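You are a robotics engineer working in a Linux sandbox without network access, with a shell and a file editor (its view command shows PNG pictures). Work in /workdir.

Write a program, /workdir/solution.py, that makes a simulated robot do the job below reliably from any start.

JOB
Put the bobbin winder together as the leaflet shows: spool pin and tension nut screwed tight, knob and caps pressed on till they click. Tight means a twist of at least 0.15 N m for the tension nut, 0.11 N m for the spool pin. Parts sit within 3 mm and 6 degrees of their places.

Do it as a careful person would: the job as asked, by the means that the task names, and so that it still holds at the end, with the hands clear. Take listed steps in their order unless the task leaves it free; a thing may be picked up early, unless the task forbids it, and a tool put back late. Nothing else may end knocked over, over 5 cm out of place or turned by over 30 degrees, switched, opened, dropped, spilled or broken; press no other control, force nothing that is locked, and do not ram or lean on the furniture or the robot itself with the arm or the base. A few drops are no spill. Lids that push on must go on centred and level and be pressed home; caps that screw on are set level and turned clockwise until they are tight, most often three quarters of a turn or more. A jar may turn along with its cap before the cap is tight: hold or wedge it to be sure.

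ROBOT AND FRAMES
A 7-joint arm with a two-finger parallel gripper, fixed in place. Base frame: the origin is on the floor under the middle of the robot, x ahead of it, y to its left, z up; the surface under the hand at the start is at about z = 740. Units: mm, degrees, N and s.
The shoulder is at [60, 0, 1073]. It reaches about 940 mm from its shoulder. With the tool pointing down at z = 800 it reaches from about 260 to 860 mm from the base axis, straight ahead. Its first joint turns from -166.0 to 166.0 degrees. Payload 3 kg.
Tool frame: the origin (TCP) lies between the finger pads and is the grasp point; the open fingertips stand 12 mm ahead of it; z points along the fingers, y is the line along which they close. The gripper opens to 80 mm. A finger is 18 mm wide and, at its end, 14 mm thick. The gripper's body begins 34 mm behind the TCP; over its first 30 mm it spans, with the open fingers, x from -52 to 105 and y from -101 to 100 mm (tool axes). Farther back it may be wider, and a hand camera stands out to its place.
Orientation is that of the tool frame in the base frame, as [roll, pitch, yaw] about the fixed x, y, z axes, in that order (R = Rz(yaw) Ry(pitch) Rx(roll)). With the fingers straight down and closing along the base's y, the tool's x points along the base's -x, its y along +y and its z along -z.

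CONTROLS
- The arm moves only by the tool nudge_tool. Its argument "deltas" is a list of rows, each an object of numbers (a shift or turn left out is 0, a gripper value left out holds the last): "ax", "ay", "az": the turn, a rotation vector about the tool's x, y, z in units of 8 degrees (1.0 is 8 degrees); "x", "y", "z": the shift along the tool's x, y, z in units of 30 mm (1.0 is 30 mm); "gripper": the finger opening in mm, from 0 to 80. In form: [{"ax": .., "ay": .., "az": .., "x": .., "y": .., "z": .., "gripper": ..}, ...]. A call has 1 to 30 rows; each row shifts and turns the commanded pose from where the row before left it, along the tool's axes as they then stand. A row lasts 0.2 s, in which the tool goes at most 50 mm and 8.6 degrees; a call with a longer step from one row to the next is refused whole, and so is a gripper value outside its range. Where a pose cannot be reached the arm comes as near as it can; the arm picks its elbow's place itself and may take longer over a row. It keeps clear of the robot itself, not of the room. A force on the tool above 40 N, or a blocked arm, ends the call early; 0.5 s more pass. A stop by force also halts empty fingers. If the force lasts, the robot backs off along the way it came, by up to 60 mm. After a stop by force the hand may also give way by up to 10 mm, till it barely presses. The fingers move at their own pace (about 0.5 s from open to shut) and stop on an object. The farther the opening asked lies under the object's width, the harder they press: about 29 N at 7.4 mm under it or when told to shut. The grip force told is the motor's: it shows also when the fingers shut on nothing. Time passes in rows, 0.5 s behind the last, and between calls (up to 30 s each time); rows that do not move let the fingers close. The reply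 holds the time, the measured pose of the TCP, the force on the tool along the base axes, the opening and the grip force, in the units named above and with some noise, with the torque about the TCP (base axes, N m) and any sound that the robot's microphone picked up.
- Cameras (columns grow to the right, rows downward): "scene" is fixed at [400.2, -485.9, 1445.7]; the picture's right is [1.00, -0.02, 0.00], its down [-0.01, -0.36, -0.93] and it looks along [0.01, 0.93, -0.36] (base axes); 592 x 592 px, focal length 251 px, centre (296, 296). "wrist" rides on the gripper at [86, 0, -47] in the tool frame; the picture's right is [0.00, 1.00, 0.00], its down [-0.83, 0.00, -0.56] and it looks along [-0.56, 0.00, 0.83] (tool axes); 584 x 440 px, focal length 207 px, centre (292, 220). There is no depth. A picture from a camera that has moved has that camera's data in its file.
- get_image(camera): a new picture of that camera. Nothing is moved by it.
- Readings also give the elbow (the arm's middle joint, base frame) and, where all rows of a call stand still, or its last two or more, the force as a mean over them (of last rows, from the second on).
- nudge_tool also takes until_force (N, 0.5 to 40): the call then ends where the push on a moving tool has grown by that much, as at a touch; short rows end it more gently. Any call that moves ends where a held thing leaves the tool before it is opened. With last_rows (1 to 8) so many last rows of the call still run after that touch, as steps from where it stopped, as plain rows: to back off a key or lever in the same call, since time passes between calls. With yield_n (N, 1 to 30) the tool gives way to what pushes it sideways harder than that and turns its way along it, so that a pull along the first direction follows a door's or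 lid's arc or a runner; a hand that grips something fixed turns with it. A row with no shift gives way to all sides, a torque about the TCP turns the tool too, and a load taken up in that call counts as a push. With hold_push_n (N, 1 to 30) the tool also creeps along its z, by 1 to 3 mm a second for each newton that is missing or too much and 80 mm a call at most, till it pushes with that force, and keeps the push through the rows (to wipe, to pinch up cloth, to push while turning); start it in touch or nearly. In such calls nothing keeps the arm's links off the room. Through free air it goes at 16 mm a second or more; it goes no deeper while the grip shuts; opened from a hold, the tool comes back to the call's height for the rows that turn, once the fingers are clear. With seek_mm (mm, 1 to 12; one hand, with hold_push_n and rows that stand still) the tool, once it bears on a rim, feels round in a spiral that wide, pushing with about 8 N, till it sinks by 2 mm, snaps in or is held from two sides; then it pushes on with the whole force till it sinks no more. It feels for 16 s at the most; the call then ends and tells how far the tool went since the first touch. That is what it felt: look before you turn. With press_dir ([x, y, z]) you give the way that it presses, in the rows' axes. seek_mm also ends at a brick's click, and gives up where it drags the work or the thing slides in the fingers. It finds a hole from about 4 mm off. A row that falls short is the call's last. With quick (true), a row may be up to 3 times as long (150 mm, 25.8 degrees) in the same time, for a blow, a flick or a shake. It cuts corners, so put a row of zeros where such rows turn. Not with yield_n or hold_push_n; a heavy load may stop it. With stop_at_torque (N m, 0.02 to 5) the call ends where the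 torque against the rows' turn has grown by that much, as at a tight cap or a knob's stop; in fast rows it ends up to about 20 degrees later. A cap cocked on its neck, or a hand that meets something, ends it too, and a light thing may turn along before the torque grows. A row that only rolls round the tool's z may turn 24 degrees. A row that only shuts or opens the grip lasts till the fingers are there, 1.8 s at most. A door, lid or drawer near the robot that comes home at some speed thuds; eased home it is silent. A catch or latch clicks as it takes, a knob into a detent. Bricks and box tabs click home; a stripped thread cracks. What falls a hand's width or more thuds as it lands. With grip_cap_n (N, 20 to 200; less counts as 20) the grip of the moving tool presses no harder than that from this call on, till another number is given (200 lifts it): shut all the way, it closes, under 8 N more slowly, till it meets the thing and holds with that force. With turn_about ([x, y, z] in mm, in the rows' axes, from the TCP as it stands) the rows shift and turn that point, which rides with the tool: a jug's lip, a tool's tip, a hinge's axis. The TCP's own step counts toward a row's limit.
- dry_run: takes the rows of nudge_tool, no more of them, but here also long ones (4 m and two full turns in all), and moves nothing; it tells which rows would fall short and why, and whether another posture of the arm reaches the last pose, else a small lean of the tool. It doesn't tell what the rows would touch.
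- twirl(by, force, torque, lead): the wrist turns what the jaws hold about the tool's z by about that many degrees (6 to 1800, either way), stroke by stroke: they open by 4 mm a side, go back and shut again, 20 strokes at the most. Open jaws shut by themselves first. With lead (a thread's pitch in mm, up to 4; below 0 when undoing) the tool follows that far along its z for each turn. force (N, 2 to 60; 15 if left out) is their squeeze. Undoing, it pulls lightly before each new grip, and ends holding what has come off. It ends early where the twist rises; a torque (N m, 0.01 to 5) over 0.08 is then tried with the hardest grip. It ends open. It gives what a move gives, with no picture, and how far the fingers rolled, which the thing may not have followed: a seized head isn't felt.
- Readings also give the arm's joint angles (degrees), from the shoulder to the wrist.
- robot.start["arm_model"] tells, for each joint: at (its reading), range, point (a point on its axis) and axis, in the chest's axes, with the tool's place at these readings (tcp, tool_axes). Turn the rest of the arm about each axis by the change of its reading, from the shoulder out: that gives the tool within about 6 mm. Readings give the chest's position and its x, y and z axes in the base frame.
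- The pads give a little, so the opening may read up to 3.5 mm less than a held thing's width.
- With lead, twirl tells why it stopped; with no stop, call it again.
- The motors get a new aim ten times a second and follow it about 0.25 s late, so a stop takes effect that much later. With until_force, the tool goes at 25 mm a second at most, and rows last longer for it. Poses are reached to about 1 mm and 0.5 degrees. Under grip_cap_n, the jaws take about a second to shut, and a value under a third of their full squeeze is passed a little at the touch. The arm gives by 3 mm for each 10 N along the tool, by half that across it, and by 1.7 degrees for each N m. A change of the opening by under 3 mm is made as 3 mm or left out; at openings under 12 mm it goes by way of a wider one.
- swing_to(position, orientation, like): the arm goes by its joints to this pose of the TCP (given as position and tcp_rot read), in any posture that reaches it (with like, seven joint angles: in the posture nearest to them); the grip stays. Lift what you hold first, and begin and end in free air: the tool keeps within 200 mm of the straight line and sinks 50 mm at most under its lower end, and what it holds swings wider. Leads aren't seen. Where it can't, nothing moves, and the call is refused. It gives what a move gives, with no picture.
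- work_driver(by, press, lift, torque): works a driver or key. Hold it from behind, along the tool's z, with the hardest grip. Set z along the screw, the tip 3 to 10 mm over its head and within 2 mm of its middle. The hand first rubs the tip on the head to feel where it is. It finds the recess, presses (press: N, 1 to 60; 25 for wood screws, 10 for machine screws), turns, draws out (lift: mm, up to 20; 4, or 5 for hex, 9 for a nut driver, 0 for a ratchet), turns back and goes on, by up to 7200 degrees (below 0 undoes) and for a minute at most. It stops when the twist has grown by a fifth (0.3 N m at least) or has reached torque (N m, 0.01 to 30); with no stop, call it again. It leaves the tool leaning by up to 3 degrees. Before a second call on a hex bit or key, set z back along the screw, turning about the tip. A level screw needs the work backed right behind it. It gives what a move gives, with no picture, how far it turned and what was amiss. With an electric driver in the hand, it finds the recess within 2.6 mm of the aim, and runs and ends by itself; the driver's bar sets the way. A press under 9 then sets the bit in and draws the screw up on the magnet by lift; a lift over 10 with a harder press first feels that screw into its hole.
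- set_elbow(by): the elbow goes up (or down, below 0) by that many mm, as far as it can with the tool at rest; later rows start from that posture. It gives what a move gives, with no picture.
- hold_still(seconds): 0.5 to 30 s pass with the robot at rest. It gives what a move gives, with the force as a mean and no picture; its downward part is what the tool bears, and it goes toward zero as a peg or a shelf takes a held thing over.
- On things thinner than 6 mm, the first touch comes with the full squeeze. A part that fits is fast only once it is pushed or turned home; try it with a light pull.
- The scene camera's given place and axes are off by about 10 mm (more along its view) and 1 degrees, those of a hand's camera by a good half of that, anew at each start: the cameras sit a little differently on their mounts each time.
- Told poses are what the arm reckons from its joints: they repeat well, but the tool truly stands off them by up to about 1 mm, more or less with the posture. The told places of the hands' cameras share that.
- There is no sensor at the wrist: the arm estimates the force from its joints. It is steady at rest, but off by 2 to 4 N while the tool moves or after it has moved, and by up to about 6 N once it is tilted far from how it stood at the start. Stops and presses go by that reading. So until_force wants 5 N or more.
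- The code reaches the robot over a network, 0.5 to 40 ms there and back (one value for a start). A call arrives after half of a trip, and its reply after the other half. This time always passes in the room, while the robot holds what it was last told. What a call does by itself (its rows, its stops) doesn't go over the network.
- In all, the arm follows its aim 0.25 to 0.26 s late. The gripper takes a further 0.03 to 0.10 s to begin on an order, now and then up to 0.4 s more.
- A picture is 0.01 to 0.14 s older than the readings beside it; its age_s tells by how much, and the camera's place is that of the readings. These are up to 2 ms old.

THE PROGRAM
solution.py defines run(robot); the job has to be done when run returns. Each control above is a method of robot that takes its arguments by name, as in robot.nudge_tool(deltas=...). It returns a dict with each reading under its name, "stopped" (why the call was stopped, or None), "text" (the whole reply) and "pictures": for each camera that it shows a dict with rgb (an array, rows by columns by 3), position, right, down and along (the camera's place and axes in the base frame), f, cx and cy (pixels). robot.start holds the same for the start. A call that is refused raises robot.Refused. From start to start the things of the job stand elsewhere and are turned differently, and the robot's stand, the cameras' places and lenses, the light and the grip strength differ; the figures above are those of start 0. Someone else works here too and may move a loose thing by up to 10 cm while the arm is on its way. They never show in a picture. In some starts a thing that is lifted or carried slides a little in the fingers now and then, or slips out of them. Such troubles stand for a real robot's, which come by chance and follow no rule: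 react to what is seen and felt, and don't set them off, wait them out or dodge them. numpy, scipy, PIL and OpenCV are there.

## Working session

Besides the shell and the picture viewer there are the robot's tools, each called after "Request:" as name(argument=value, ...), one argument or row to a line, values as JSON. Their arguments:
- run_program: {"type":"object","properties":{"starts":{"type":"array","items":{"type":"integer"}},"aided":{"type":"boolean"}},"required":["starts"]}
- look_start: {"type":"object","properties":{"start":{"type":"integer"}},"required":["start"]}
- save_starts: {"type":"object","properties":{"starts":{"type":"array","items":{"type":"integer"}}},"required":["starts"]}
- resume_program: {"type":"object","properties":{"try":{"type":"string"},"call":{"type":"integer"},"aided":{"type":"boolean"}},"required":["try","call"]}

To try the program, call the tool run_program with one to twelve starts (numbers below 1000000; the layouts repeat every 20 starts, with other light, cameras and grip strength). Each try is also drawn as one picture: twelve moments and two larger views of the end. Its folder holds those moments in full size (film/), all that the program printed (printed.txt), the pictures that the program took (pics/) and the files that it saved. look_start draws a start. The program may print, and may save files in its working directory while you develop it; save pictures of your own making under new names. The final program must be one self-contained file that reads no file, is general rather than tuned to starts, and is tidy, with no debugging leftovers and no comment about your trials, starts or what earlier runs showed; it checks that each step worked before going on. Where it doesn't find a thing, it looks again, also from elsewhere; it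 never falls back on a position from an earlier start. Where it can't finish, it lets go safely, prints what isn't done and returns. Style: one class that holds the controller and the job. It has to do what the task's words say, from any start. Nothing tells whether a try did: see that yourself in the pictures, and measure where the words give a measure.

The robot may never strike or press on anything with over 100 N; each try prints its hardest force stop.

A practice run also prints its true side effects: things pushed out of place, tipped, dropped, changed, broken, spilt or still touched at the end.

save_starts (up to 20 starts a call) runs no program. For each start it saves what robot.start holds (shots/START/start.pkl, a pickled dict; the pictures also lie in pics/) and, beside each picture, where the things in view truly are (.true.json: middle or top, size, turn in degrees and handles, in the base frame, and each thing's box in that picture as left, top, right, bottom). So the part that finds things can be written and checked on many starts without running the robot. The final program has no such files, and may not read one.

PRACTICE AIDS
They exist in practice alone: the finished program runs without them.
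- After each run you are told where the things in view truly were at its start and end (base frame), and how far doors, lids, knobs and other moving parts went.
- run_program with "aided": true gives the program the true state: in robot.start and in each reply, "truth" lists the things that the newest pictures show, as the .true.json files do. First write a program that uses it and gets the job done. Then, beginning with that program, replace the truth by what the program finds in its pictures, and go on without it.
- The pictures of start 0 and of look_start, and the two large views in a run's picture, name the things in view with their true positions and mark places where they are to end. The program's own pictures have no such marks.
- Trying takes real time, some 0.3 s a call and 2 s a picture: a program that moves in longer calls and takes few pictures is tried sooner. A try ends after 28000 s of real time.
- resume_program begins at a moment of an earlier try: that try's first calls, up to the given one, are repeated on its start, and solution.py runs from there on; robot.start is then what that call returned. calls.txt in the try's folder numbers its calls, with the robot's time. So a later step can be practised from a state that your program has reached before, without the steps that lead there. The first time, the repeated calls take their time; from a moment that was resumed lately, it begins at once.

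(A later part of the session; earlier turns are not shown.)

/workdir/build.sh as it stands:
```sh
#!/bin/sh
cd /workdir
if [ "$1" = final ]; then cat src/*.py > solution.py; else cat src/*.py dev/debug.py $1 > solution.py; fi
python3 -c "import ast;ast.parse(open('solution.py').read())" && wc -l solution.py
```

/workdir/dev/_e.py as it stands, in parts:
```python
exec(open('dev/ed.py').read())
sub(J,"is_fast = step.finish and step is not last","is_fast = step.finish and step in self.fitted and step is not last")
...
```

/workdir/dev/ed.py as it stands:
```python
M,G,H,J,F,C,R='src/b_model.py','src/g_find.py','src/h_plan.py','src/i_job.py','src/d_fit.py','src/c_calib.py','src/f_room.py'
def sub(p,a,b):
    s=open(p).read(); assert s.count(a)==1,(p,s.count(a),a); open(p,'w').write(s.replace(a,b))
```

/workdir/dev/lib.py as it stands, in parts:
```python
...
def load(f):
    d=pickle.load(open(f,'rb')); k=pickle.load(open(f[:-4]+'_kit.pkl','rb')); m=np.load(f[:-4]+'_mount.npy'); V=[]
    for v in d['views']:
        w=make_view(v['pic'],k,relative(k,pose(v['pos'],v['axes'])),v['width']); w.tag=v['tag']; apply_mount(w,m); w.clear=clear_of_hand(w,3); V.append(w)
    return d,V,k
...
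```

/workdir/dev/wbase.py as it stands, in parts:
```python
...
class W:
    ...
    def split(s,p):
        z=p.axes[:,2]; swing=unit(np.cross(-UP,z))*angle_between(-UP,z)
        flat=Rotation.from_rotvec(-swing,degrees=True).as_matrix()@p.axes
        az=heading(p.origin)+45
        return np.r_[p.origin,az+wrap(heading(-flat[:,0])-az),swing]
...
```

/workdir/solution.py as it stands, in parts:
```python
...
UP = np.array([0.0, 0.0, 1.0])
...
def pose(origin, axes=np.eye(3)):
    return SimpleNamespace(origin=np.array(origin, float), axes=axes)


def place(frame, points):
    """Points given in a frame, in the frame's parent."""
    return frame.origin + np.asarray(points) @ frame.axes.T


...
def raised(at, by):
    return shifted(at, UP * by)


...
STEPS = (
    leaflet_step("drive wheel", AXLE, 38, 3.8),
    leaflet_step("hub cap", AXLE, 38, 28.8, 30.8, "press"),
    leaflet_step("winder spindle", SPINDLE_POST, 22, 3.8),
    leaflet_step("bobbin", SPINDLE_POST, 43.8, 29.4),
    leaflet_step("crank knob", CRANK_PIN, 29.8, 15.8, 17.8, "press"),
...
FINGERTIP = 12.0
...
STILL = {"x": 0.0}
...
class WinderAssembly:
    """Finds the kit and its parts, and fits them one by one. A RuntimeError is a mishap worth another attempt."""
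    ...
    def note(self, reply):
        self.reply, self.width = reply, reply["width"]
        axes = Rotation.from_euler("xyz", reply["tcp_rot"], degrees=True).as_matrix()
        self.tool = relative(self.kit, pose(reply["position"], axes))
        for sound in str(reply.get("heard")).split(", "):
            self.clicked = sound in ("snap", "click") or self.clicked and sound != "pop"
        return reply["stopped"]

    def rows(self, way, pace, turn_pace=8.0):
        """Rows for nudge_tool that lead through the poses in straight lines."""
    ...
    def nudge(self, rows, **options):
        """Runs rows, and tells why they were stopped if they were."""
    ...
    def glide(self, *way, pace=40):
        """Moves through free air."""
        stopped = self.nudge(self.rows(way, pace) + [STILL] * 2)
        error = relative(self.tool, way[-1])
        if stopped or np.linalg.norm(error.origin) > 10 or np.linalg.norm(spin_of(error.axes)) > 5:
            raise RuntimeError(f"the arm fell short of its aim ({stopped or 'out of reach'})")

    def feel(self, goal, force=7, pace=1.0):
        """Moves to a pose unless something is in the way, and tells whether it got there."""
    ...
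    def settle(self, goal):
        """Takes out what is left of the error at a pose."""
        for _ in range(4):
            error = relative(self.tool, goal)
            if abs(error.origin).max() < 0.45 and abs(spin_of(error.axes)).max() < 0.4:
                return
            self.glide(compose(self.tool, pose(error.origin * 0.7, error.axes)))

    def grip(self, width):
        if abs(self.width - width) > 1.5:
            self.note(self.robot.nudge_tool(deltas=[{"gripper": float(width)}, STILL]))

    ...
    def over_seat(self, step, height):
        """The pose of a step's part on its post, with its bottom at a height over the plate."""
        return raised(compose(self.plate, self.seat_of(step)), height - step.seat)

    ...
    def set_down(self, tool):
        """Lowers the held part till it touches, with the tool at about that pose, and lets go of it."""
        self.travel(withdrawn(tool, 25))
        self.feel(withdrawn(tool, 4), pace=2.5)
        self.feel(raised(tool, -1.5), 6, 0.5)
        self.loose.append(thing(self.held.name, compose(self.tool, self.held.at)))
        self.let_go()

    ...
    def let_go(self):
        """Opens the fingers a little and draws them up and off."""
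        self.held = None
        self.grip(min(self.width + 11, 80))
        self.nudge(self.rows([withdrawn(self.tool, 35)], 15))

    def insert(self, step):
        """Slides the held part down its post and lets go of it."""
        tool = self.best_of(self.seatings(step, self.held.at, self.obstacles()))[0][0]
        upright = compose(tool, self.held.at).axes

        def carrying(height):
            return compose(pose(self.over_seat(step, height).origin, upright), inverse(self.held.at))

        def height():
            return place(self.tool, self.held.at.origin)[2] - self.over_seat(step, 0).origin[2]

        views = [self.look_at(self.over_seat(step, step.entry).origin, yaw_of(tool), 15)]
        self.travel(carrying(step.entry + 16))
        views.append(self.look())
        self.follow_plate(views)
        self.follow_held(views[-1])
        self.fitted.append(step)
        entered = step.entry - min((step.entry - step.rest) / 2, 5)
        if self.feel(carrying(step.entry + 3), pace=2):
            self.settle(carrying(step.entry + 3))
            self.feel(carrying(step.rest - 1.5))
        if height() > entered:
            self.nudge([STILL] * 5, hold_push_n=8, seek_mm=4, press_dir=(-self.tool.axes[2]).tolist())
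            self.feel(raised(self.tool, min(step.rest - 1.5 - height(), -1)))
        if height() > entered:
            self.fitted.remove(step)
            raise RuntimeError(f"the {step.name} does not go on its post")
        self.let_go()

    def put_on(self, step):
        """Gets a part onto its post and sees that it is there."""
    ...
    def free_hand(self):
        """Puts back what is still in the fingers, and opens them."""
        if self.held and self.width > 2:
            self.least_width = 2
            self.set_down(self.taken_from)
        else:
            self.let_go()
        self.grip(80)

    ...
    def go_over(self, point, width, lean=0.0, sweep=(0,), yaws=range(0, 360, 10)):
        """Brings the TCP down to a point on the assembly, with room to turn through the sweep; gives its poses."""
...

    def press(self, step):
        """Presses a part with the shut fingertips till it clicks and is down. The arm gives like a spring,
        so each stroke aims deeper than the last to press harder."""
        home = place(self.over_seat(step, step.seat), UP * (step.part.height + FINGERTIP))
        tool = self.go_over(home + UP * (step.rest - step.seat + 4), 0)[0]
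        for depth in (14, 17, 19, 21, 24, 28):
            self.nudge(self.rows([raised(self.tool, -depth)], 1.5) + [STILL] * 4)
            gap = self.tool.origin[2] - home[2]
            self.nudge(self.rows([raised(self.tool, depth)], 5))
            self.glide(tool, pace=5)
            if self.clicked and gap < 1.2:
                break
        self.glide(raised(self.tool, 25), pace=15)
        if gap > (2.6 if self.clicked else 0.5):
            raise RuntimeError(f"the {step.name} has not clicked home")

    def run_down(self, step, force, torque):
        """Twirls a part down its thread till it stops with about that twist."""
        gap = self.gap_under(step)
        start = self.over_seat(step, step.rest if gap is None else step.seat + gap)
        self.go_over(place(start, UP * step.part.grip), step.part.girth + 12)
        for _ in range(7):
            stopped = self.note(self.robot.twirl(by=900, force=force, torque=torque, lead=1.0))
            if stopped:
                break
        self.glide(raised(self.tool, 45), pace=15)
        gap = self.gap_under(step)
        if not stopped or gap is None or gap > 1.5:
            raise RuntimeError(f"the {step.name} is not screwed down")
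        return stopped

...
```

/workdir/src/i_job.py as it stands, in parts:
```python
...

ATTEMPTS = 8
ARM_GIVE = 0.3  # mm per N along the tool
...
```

Request:
resume_program(
  try="051_start1985",
  call=138,
  aided=true,
)

```text
start 1985: the program ran to its end; ended at 234 s after 28 calls; force stops 0; side effects: none; picture: runs/053_start1985/film.png
truly, at the start (base frame, mm): drive wheel middle [615.0, 410.0, 761.0], turned -45.0 degrees; winder spindle middle [401.0, 384.0, 768.0], turned 71.0 degrees; steel bobbin middle [482.0, 289.0, 753.0], turned 30.0 degrees; tension disc middle [467.0, 587.0, 760.0], turned -45.0 degrees; tension disc middle [506.0, 548.0, 760.0], turned -45.0 degrees; tension spring middle [404.0, 654.0, 755.0], turned -51.0 degrees; spool felt middle [548.0, 504.0, 760.0], turned -45.0 degrees; orange spool middle [299.0, 629.0, 770.0], turned 39.0 degrees; hub cap middle [437.0, 322.0, 755.0], turned -41.0 degrees; crank knob middle [285.0, 575.0, 757.0], turned 16.0 degrees; tension nut middle [234.0, 545.0, 755.0], turned 168.0 degrees; spool pin middle [361.0, 658.0, 786.0], turned 135.0 degrees; spool cap middle [317.0, 713.0, 755.0], turned -45.0 degrees; folded green t-shirt middle [746.0, 209.0, 771.0], turned -44.0 degrees; winder base middle [421.0, 484.0, 789.0], turned -45.0 degrees; folded grey t-shirt middle [750.0, 219.0, 750.0], turned -46.0 degrees
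truly, at the end (base frame, mm): drive wheel middle [465.0, 442.0, 785.0], turned -45.0 degrees; winder spindle middle [401.0, 384.0, 768.0], turned 71.0 degrees; tension disc middle [467.0, 587.0, 760.0], turned -45.0 degrees; tension disc middle [506.0, 548.0, 760.0], turned -45.0 degrees; tension spring middle [404.0, 654.0, 755.0], turned -51.0 degrees; spool felt middle [548.0, 505.0, 760.0], turned -45.0 degrees; orange spool middle [299.0, 629.0, 770.0], turned 39.0 degrees; hub cap middle [465.0, 442.0, 806.0], turned -24.0 degrees; crank knob middle [285.0, 574.0, 757.0], turned -35.0 degrees; tension nut middle [234.0, 545.0, 755.0], turned 168.0 degrees; spool pin middle [361.0, 658.0, 786.0], turned 135.0 degrees; spool cap middle [317.0, 713.0, 755.0], turned -45.0 degrees; winder base middle [422.0, 484.0, 789.0], turned -45.0 degrees; work board middle [509.0, 573.0, 749.0], turned -45.0 degrees; winder leaflet middle [597.0, 660.0, 881.0], turned -45.0 degrees; folded green t-shirt middle [746.0, 209.0, 771.0], turned -44.0 degrees
start z 824.90 F [-2.7, -4.1, 19.0] w 0.0 heard None stop 
    [('drive wheel', [464.0, 442.0, 785.0], [772.0, 798.0], 0), ('hub cap', [464.0, 442.0, 805.0], [798.0, 812.0], 1)]
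back z 830.10 F [1.8, 2.4, -1.4] w 0.0 heard snap stop 
    [('drive wheel', [464.0, 442.0, 785.0], [772.0, 798.0], 0), ('hub cap', [463.0, 442.0, 806.0], [799.0, 813.0], 0)]
    [('drive wheel', [464.0, 442.0, 785.0], [772.0, 798.0], 0), ('hub cap', [463.0, 442.0, 806.0], [799.0, 813.0], 0)]
down z 813.20 F [1.4, 2.2, -1.4] w 35.9 heard None stop 
grip z 813.20 F [0.7, 2.8, -1.1] w 20.7 heard None stop 
pull z 813.30 F [1.7, 2.9, -4.1] w 20.7 heard None stop 
    [('drive wheel', [464.0, 442.0, 785.0], [772.0, 798.0], 0), ('hub cap', [463.0, 442.0, 806.0], [799.0, 813.0], 0)]
pull z 813.30 F [1.2, 2.5, -9.9] w 20.7 heard None stop 
    [('drive wheel', [463.0, 442.0, 785.0], [772.0, 798.0], 0), ('hub cap', [463.0, 442.0, 806.0], [799.0, 813.0], 0)]
pull z 814.10 F [0.9, 3.3, -10.9] w 20.7 heard None stop 
    [('drive wheel', [463.0, 442.0, 786.0], [773.0, 799.0], 0), ('hub cap', [463.0, 442.0, 807.0], [800.0, 814.0], 0)]
pull z 815.90 F [1.7, 2.5, -11.5] w 20.7 heard None stop 
    [('drive wheel', [464.0, 442.0, 788.0], [774.0, 801.0], 1), ('hub cap', [464.0, 442.0, 808.0], [801.0, 815.0], 1)]
    [('drive wheel', [465.0, 442.0, 785.0], [772.0, 798.0], 0), ('hub cap', [464.0, 441.0, 806.0], [799.0, 813.0], 0)]
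press z 825.10 F [-5.3, -7.1, 24.0] w 0.0 heard None stop 
    [('drive wheel', [465.0, 442.0, 785.0], [772.0, 798.0], 0), ('hub cap', [464.0, 441.0, 806.0], [799.0, 813.0], 0)]
    [('drive wheel', [465.0, 442.0, 785.0], [772.0, 798.0], 0), ('hub cap', [464.0, 441.0, 806.0], [799.0, 813.0], 0)]
press z 825.30 F [-6.6, -9.0, 28.7] w 0.0 heard None stop 
    [('drive wheel', [465.0, 442.0, 785.0], [772.0, 798.0], 0), ('hub cap', [465.0, 442.0, 806.0], [799.0, 813.0], 0)]
    [('drive wheel', [465.0, 442.0, 785.0], [772.0, 798.0], 0), ('hub cap', [465.0, 442.0, 806.0], [799.0, 813.0], 0)]
```

```bash
cd /workdir; cp old/final_049.py solution.py; cat runs/053_start1985/printed.txt
```

```text
start z 824.90 F [-2.7, -4.1, 19.0] w 0.0 heard None stop 
    [('drive wheel', [464.0, 442.0, 785.0], [772.0, 798.0], 0), ('hub cap', [464.0, 442.0, 805.0], [798.0, 812.0], 1)]
back z 830.10 F [1.8, 2.4, -1.4] w 0.0 heard snap stop 
    [('drive wheel', [464.0, 442.0, 785.0], [772.0, 798.0], 0), ('hub cap', [463.0, 442.0, 806.0], [799.0, 813.0], 0)]
    [('drive wheel', [464.0, 442.0, 785.0], [772.0, 798.0], 0), ('hub cap', [463.0, 442.0, 806.0], [799.0, 813.0], 0)]
down z 813.20 F [1.4, 2.2, -1.4] w 35.9 heard None stop 
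grip z 813.20 F [0.7, 2.8, -1.1] w 20.7 heard None stop 
pull z 813.30 F [1.7, 2.9, -4.1] w 20.7 heard None stop 
    [('drive wheel', [464.0, 442.0, 785.0], [772.0, 798.0], 0), ('hub cap', [463.0, 442.0, 806.0], [799.0, 813.0], 0)]
pull z 813.30 F [1.2, 2.5, -9.9] w 20.7 heard None stop 
    [('drive wheel', [463.0, 442.0, 785.0], [772.0, 798.0], 0), ('hub cap', [463.0, 442.0, 806.0], [799.0, 813.0], 0)]
pull z 814.10 F [0.9, 3.3, -10.9] w 20.7 heard None stop 
    [('drive wheel', [463.0, 442.0, 786.0], [773.0, 799.0], 0), ('hub cap', [463.0, 442.0, 807.0], [800.0, 814.0], 0)]
pull z 815.90 F [1.7, 2.5, -11.5] w 20.7 heard None stop 
    [('drive wheel', [464.0, 442.0, 788.0], [774.0, 801.0], 1), ('hub cap', [464.0, 442.0, 808.0], [801.0, 815.0], 1)]
    [('drive wheel', [465.0, 442.0, 785.0], [772.0, 798.0], 0), ('hub cap', [464.0, 441.0, 806.0], [799.0, 813.0], 0)]
press z 825.10 F [-5.3, -7.1, 24.0] w 0.0 heard None stop 
    [('drive wheel', [465.0, 442.0, 785.0], [772.0, 798.0], 0), ('hub cap', [464.0, 441.0, 806.0], [799.0, 813.0], 0)]
    [('drive wheel', [465.0, 442.0, 785.0], [772.0, 798.0], 0), ('hub cap', [464.0, 441.0, 806.0], [799.0, 813.0], 0)]
press z 825.30 F [-6.6, -9.0, 28.7] w 0.0 heard None stop 
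    [('drive wheel', [465.0, 442.0, 785.0], [772.0, 798.0], 0), ('hub cap', [465.0, 442.0, 806.0], [799.0, 813.0], 0)]
    [('drive wheel', [465.0, 442.0, 785.0], [772.0, 798.0], 0), ('hub cap', [465.0, 442.0, 806.0], [799.0, 813.0], 0)]
```

```bash
cd /workdir; python3 - <<'EOF'
exec(open('dev/ed.py').read())
sub(J,'''        if self.feel(carrying(step.entry + 3), pace=2):
            self.settle(carrying(step.entry + 3))
            self.feel(carrying(step.rest - 1.5))
        if height() > entered:
            self.nudge([STILL] * 5, hold_push_n=8, seek_mm=4, press_dir=(-self.tool.axes[2]).tolist())
            self.feel(raised(self.tool, min(step.rest - 1.5 - height(), -1)))
        if height() > entered:
''','''        try:
            if self.feel(carrying(step.entry + 3), pace=2):
                self.settle(carrying(step.entry + 3))
                self.feel(carrying(step.rest - 1.5))
            if height() > entered:
                self.nudge([STILL] * 5, hold_push_n=8, seek_mm=4, press_dir=(-self.tool.axes[2]).tolist())
                self.feel(raised(self.tool, min(step.rest - 1.5 - height(), -1)))
        except RuntimeError:
            self.let_go()  # fingers that lose a part here may shut on the post itself
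            raise
        if height() > entered:
''')
sub(J,'''        """Puts back what is still in the fingers, and opens them."""
        if self.held and self.width > 2:
            self.least_width = 2
            self.set_down(self.taken_from)
''','''        """Tries once to put back what is still in the fingers, and opens them."""
        way_back, self.taken_from = self.taken_from, None
        if self.held and way_back and self.width > 2:
            self.least_width = 2
            self.set_down(way_back)
''')
s=open(J).read()
a=s.index('    def press(self, step):'); b=s.index('    def run_down(')
s=s[:a]+'''    def press(self, step):
        """Presses a part with the shut fingertips, harder and harder, till it clicks. The arm gives like a spring,
        so the force grows with the depth that it aims for."""
        home = place(self.over_seat(step, step.seat), UP * (step.part.height + FINGERTIP))
        self.go_over(home + UP * (step.rest - step.seat + 4), 0)
        depth = 0
        for further in (13,) + (2,) * 8:
            stopped = self.nudge(self.rows([raised(self.tool, -further)], 1.5) + [STILL] * 4)
            depth += further
            if self.clicked or stopped:
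                break
        self.nudge([STILL] * 2)
        gap = self.tool.origin[2] - home[2]
        self.nudge(self.rows([raised(self.tool, depth)], 5))
        self.glide(raised(self.tool, 25), pace=15)
        if gap > (2.6 if self.clicked else 0.5):
            raise RuntimeError(f"the {step.name} has not clicked home")

'''+s[b:]
open(J,'w').write(s)
EOF
./build.sh final; cp solution.py old/final_055.py; awk 'length>120' solution.py | wc -l; grep -n "taken_from" solution.py
cat > dev/h_press.py <<'EOF'


def run(robot):
    w=WinderAssembly.__new__(WinderAssembly); w.robot=robot; w.kit=pose((0,0,0)); w.held=None; w.clicked=False; w.crank=0.0; w.note(robot.start)
    step=STEPS[1]
    w.plate=pose((0,0,0)); off=w.tool.origin-place(w.over_seat(step,step.rest),UP*(step.part.height+FINGERTIP+4)); w.plate=pose(off)
    w.go_over=lambda *a:None
    f=w.nudge
    def g(rows,**k):
        r=f(rows,**k); print(len(rows),w.reply['position'],w.reply['contact_force'],w.reply.get('heard'),r); return r
    w.nudge=g
    w.press(step); print('done'); w.grip(80)
    print([(t['name'],t['centre'],t['foot_top_z']) for t in robot.get_image(camera='wrist')['truth'] if 'cap' in t['name']])
EOF
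cat dev/h_press.py >> solution.py
```

```text
1815 solution.py
0
1096:        self.held = self.taken_from = self.wood = None
1389:            self.mistakes.append(thing(self.held.name, compose(self.taken_from, self.held.at)))
1517:        self.held, self.taken_from = thing(seen.name, compose(error, relative(tool, at))), self.tool
1633:        way_back, self.taken_from = self.taken_from, None
```

Request:
resume_program(
  try="051_start1985",
  call=137,
  aided=true,
)

```text
start 1985: the program ran to its end; ended at 209 s after 8 calls; force stops 0; side effects: none; picture: runs/054_start1985/film.png
truly, at the start (base frame, mm): drive wheel middle [615.0, 410.0, 761.0], turned -45.0 degrees; winder spindle middle [401.0, 384.0, 768.0], turned 71.0 degrees; steel bobbin middle [482.0, 289.0, 753.0], turned 30.0 degrees; tension disc middle [467.0, 587.0, 760.0], turned -45.0 degrees; tension disc middle [506.0, 548.0, 760.0], turned -45.0 degrees; tension spring middle [404.0, 654.0, 755.0], turned -51.0 degrees; spool felt middle [548.0, 504.0, 760.0], turned -45.0 degrees; orange spool middle [299.0, 629.0, 770.0], turned 39.0 degrees; hub cap middle [437.0, 322.0, 755.0], turned -41.0 degrees; crank knob middle [285.0, 575.0, 757.0], turned 16.0 degrees; tension nut middle [234.0, 545.0, 755.0], turned 168.0 degrees; spool pin middle [361.0, 658.0, 786.0], turned 135.0 degrees; spool cap middle [317.0, 713.0, 755.0], turned -45.0 degrees; folded green t-shirt middle [746.0, 209.0, 771.0], turned -44.0 degrees; winder base middle [421.0, 484.0, 789.0], turned -45.0 degrees; folded grey t-shirt middle [750.0, 219.0, 750.0], turned -46.0 degrees
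truly, at the end (base frame, mm): drive wheel middle [464.0, 442.0, 785.0], turned -45.0 degrees; winder spindle middle [401.0, 384.0, 768.0], turned 71.0 degrees; tension disc middle [467.0, 587.0, 760.0], turned -45.0 degrees; tension disc middle [506.0, 548.0, 760.0], turned -45.0 degrees; tension spring middle [404.0, 654.0, 755.0], turned -51.0 degrees; spool felt middle [548.0, 504.0, 760.0], turned -45.0 degrees; orange spool middle [299.0, 629.0, 770.0], turned 39.0 degrees; hub cap middle [463.0, 442.0, 804.0], turned -27.0 degrees; crank knob middle [285.0, 574.0, 757.0], turned -35.0 degrees; tension nut middle [234.0, 545.0, 755.0], turned 168.0 degrees; spool pin middle [361.0, 658.0, 786.0], turned 135.0 degrees; spool cap middle [317.0, 713.0, 755.0], turned -45.0 degrees; winder base middle [421.0, 485.0, 789.0], turned -45.0 degrees; work board middle [509.0, 573.0, 749.0], turned -45.0 degrees; winder leaflet middle [597.0, 660.0, 881.0], turned -45.0 degrees
13 [464.3, 443.3, 824.9] [-1.7, -2.9, 15.0] None None
6 [464.3, 443.4, 824.7] [-2.7, -4.0, 19.0] None None
6 [464.3, 443.1, 823.8] [-6.4, -4.6, 21.5] snap None
2 [464.4, 443.1, 823.8] [-5.9, -4.4, 21.2] None None
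4 [464.0, 442.5, 829.9] [0.3, 3.3, -1.3] None None
4 [463.4, 442.5, 855.3] [2.0, 1.4, 0.1] None None
done
[('hub cap', [463.0, 442.0, 804.0], [797.0, 811.0]), ('spool cap', [317.0, 713.0, 755.0], [748.0, 762.0])]
```

Request:
resume_program(
  try="051_start93355",
  call=125,
  aided=true,
)

```text
start 93355: the program ran to its end; ended at 191 s after 7 calls; force stops 0; side effects: none; picture: runs/055_start93355/film.png
truly, at the start (base frame, mm): drive wheel middle [615.0, 339.0, 761.0], turned -45.0 degrees; winder spindle middle [488.0, 255.0, 768.0], turned -45.0 degrees; steel bobbin middle [467.0, 194.0, 745.0], turned 94.0 degrees; tension disc middle [467.0, 516.0, 760.0], turned -45.0 degrees; tension disc middle [506.0, 477.0, 760.0], turned -45.0 degrees; tension spring middle [425.0, 525.0, 755.0], turned -118.0 degrees; spool felt middle [548.0, 434.0, 760.0], turned -45.0 degrees; orange spool middle [395.0, 303.0, 770.0], turned 103.0 degrees; hub cap middle [526.0, 147.0, 747.0], turned -5.0 degrees; crank knob middle [534.0, 301.0, 764.0], turned 135.0 degrees; tension nut middle [295.0, 517.0, 755.0], turned 56.0 degrees; spool pin middle [385.0, 619.0, 756.0], turned 173.0 degrees; spool cap middle [283.0, 648.0, 747.0], turned -28.0 degrees; winder base middle [421.0, 414.0, 789.0], turned -45.0 degrees; green bobbin middle [72.0, 614.0, 745.0], turned 135.0 degrees; yellow bobbin middle [117.0, 658.0, 745.0], turned 135.0 degrees
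truly, at the end (base frame, mm): drive wheel middle [463.0, 371.0, 785.0], turned -46.0 degrees; winder spindle middle [488.0, 255.0, 768.0], turned -45.0 degrees; steel bobbin middle [467.0, 194.0, 745.0], turned 94.0 degrees; tension disc middle [467.0, 516.0, 760.0], turned -45.0 degrees; tension disc middle [506.0, 477.0, 760.0], turned -45.0 degrees; tension spring middle [425.0, 525.0, 755.0], turned -118.0 degrees; spool felt middle [548.0, 434.0, 760.0], turned -45.0 degrees; orange spool middle [395.0, 303.0, 770.0], turned 103.0 degrees; hub cap middle [463.0, 371.0, 804.0], turned -31.0 degrees; crank knob middle [534.0, 301.0, 764.0], turned 135.0 degrees; tension nut middle [295.0, 517.0, 755.0], turned 56.0 degrees; spool pin middle [385.0, 619.0, 756.0], turned 173.0 degrees; spool cap middle [283.0, 648.0, 747.0], turned -28.0 degrees; winder base middle [421.0, 414.0, 789.0], turned -45.0 degrees; work board middle [509.0, 502.0, 749.0], turned -45.0 degrees; winder leaflet middle [597.0, 590.0, 881.0], turned -45.0 degrees
13 [462.4, 371.1, 824.8] [-1.6, -2.2, 18.8] None None
6 [462.2, 370.9, 823.5] [-3.4, -4.3, 21.1] snap None
2 [462.2, 370.9, 823.5] [-3.3, -4.3, 21.2] None None
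4 [462.1, 371.0, 829.6] [1.8, 0.3, -0.5] None None
4 [462.0, 371.0, 855.0] [2.4, 1.0, 0.6] None None
done
[('hub cap', [463.0, 371.0, 804.0], [797.0, 811.0]), ('spool cap', [283.0, 648.0, 747.0], [740.0, 754.0])]
```

```bash
cd /workdir; ./build.sh final; md5sum solution.py old/final_055.py
```

```text
1815 solution.py
7cb500ef87e5645f68b3c1ade75a2001  solution.py
7cb500ef87e5645f68b3c1ade75a2001  old/final_055.py
```

View /workdir/runs/051_start2746/film.png

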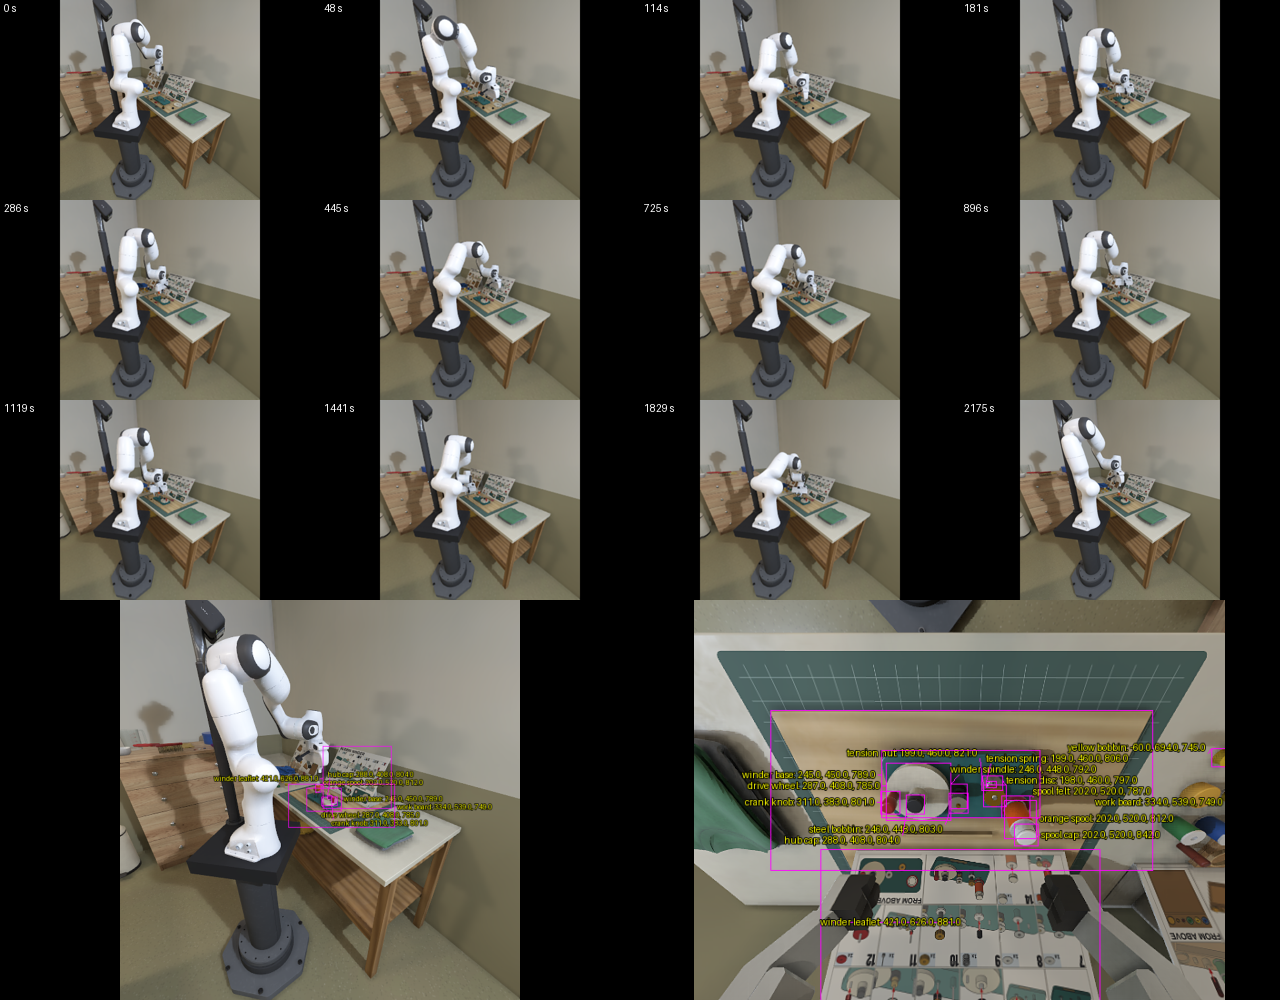

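```bash
cd /workdir; python3 - <<'EOF'
import glob,json,numpy as np,cv2
fs=sorted(glob.glob('runs/051_start2746/pics/*_wrist.png'),key=lambda f:int(f.split('/')[-1].split('_')[0]))
for i,f in enumerate(fs):
    j=json.load(open(f[:-4]+'.json'))
    p=np.array(j['position']); d=p[:2]-(244,449); u=d@(.7071,-.7071); v=d@(.7071,.7071)
    if 55<i<190: print(i,f.split('/')[-1][:-10],'(%.0f %.0f %.0f)'%(u,v,p[2]-748),end=' | ')
EOF
```

```text
56 351 (16 19 95) | 57 374 (-30 -126 195) | 58 376 (-30 -41 197) | 59 379 (-41 -111 139) | 60 382 (-40 -150 108) | 61 387 (-40 -74 142) | 62 391 (-105 -62 122) | 63 395 (-188 -10 196) | 64 397 (-308 -10 196) | 65 399 (-308 -139 197) | 66 401 (-188 -140 196) | 67 403 (-68 -140 196) | 68 405 (52 -139 197) | 69 407 (172 -140 197) | 70 409 (172 -9 196) | 71 412 (52 -10 197) | 72 414 (-68 -9 196) | 73 417 (-40 89 166) | 74 422 (-41 19 96) | 75 438 (-26 -29 163) | 76 440 (44 -39 157) | 77 454 (45 -40 129) | 78 460 (78 18 109) | 79 466 (-20 56 106) | 80 469 (-20 -15 108) | 81 491 (-30 -126 197) | 82 493 (-30 -41 196) | 83 496 (-41 -110 142) | 84 499 (-40 -150 111) | 85 502 (-40 -111 138) | 86 505 (-40 -149 109) | 87 510 (-40 -74 142) | 88 513 (-105 -63 122) | 89 516 (-187 -9 196) | 90 518 (-309 -10 196) | 91 520 (-308 -139 196) | 92 523 (-187 -139 197) | 93 525 (-69 -139 196) | 94 527 (53 -139 196) | 95 529 (172 -139 196) | 96 531 (172 -9 196) | 97 533 (52 -9 197) | 98 535 (-69 -9 196) | 99 539 (-21 55 107) | 100 542 (-20 -15 107) | 101 546 (45 16 106) | 102 549 (-30 -126 196) | 103 551 (-30 -40 197) | 104 554 (-40 -111 141) | 105 557 (-39 -150 113) | 106 560 (-41 -110 138) | 107 563 (-39 -151 108) | 108 568 (-40 -75 142) | 109 571 (-105 -62 122) | 110 574 (-53 -44 197) | 111 576 (-172 -45 196) | 112 578 (-172 -174 196) | 113 580 (-52 -175 197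) | 114 582 (67 -175 197) | 115 584 (188 -174 196) | 116 586 (308 -174 197) | 117 588 (308 -43 196) | 118 590 (188 -45 197) | 119 592 (68 -45 196) | 120 597 (-236 57 104) | 121 602 (-272 -5 83) | 122 606 (-187 35 127) | 123 609 (-31 -126 196) | 124 611 (-30 -41 196) | 125 614 (-40 -110 142) | 126 617 (-40 -149 111) | 127 620 (-40 -111 139) | 128 623 (-41 -150 108) | 129 628 (-41 -74 142) | 130 632 (-105 -61 121) | 131 635 (-75 12 196) | 132 637 (-196 13 196) | 133 639 (-195 -118 196) | 134 641 (-75 -118 196) | 135 643 (44 -118 197) | 136 645 (165 -117 196) | 137 647 (285 -118 196) | 138 649 (284 13 195) | 139 651 (164 12 196) | 140 653 (45 12 196) | 141 657 (43 -27 144) | 142 660 (43 -98 144) | 143 663 (-30 -125 196) | 144 665 (-30 -41 197) | 145 668 (-39 -111 142) | 146 671 (-41 -151 112) | 147 674 (-40 -110 138) | 148 677 (-40 -150 109) | 149 682 (-40 -74 141) | 150 685 (-105 -63 122) | 151 688 (-120 -40 197) | 152 690 (-240 -41 196) | 153 692 (-241 -170 196) | 154 696 (-120 -170 197) | 155 698 (1 -171 197) | 156 700 (120 -171 196) | 157 702 (240 -171 197) | 158 704 (240 -40 196) | 159 706 (120 -40 196) | 160 708 (-1 -41 196) | 161 711 (82 -23 143) | 162 714 (83 -94 143) | 163 717 (-31 -125 197) | 164 719 (-30 -40 196) | 165 723 (-39 -111 142) | 166 726 (-40 -149 111) | 167 729 (-40 -111 139) | 168 732 (-38 -150 109) | 169 737 (-40 -74 142) | 170 740 (-106 -63 122) | 171 743 (-188 -9 196) | 172 745 (-307 -10 197) | 173 747 (-308 -139 196) | 174 749 (-187 -139 196) | 175 751 (-69 -139 196) | 176 753 (53 -140 196) | 177 755 (172 -139 196) | 178 757 (172 -9 196) | 179 759 (52 -10 196) | 180 762 (-68 -9 196) | 181 766 (-20 55 106) | 182 769 (-20 -16 106) | 183 784 (-26 -30 163) | 184 786 (39 -55 156) | 185 799 (41 -54 142) | 186 803 (77 -67 143) | 187 807 (-140 85 157) | 188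 810 (-140 14 128) | 189 823 (-27 -29 164) | 
```

```bash
cd /workdir; sed -i 's/^ATTEMPTS = 8$/ATTEMPTS = 12/' src/i_job.py; ./build.sh final; cp solution.py old/final_056.py; rm -rf old/src_056; cp -r src old/src_056; md5sum solution.py; grep -n "^ATTEMPTS" solution.py; diff old/final_035.py solution.py | grep -c '^[<>]'; python3 -m pyflakes solution.py 2>&1 | head
```

```text
1815 solution.py
7aeb311e496238a302bf2ad0100e92b3  solution.py
1069:ATTEMPTS = 12
81
python3.13: No module named pyflakes
```

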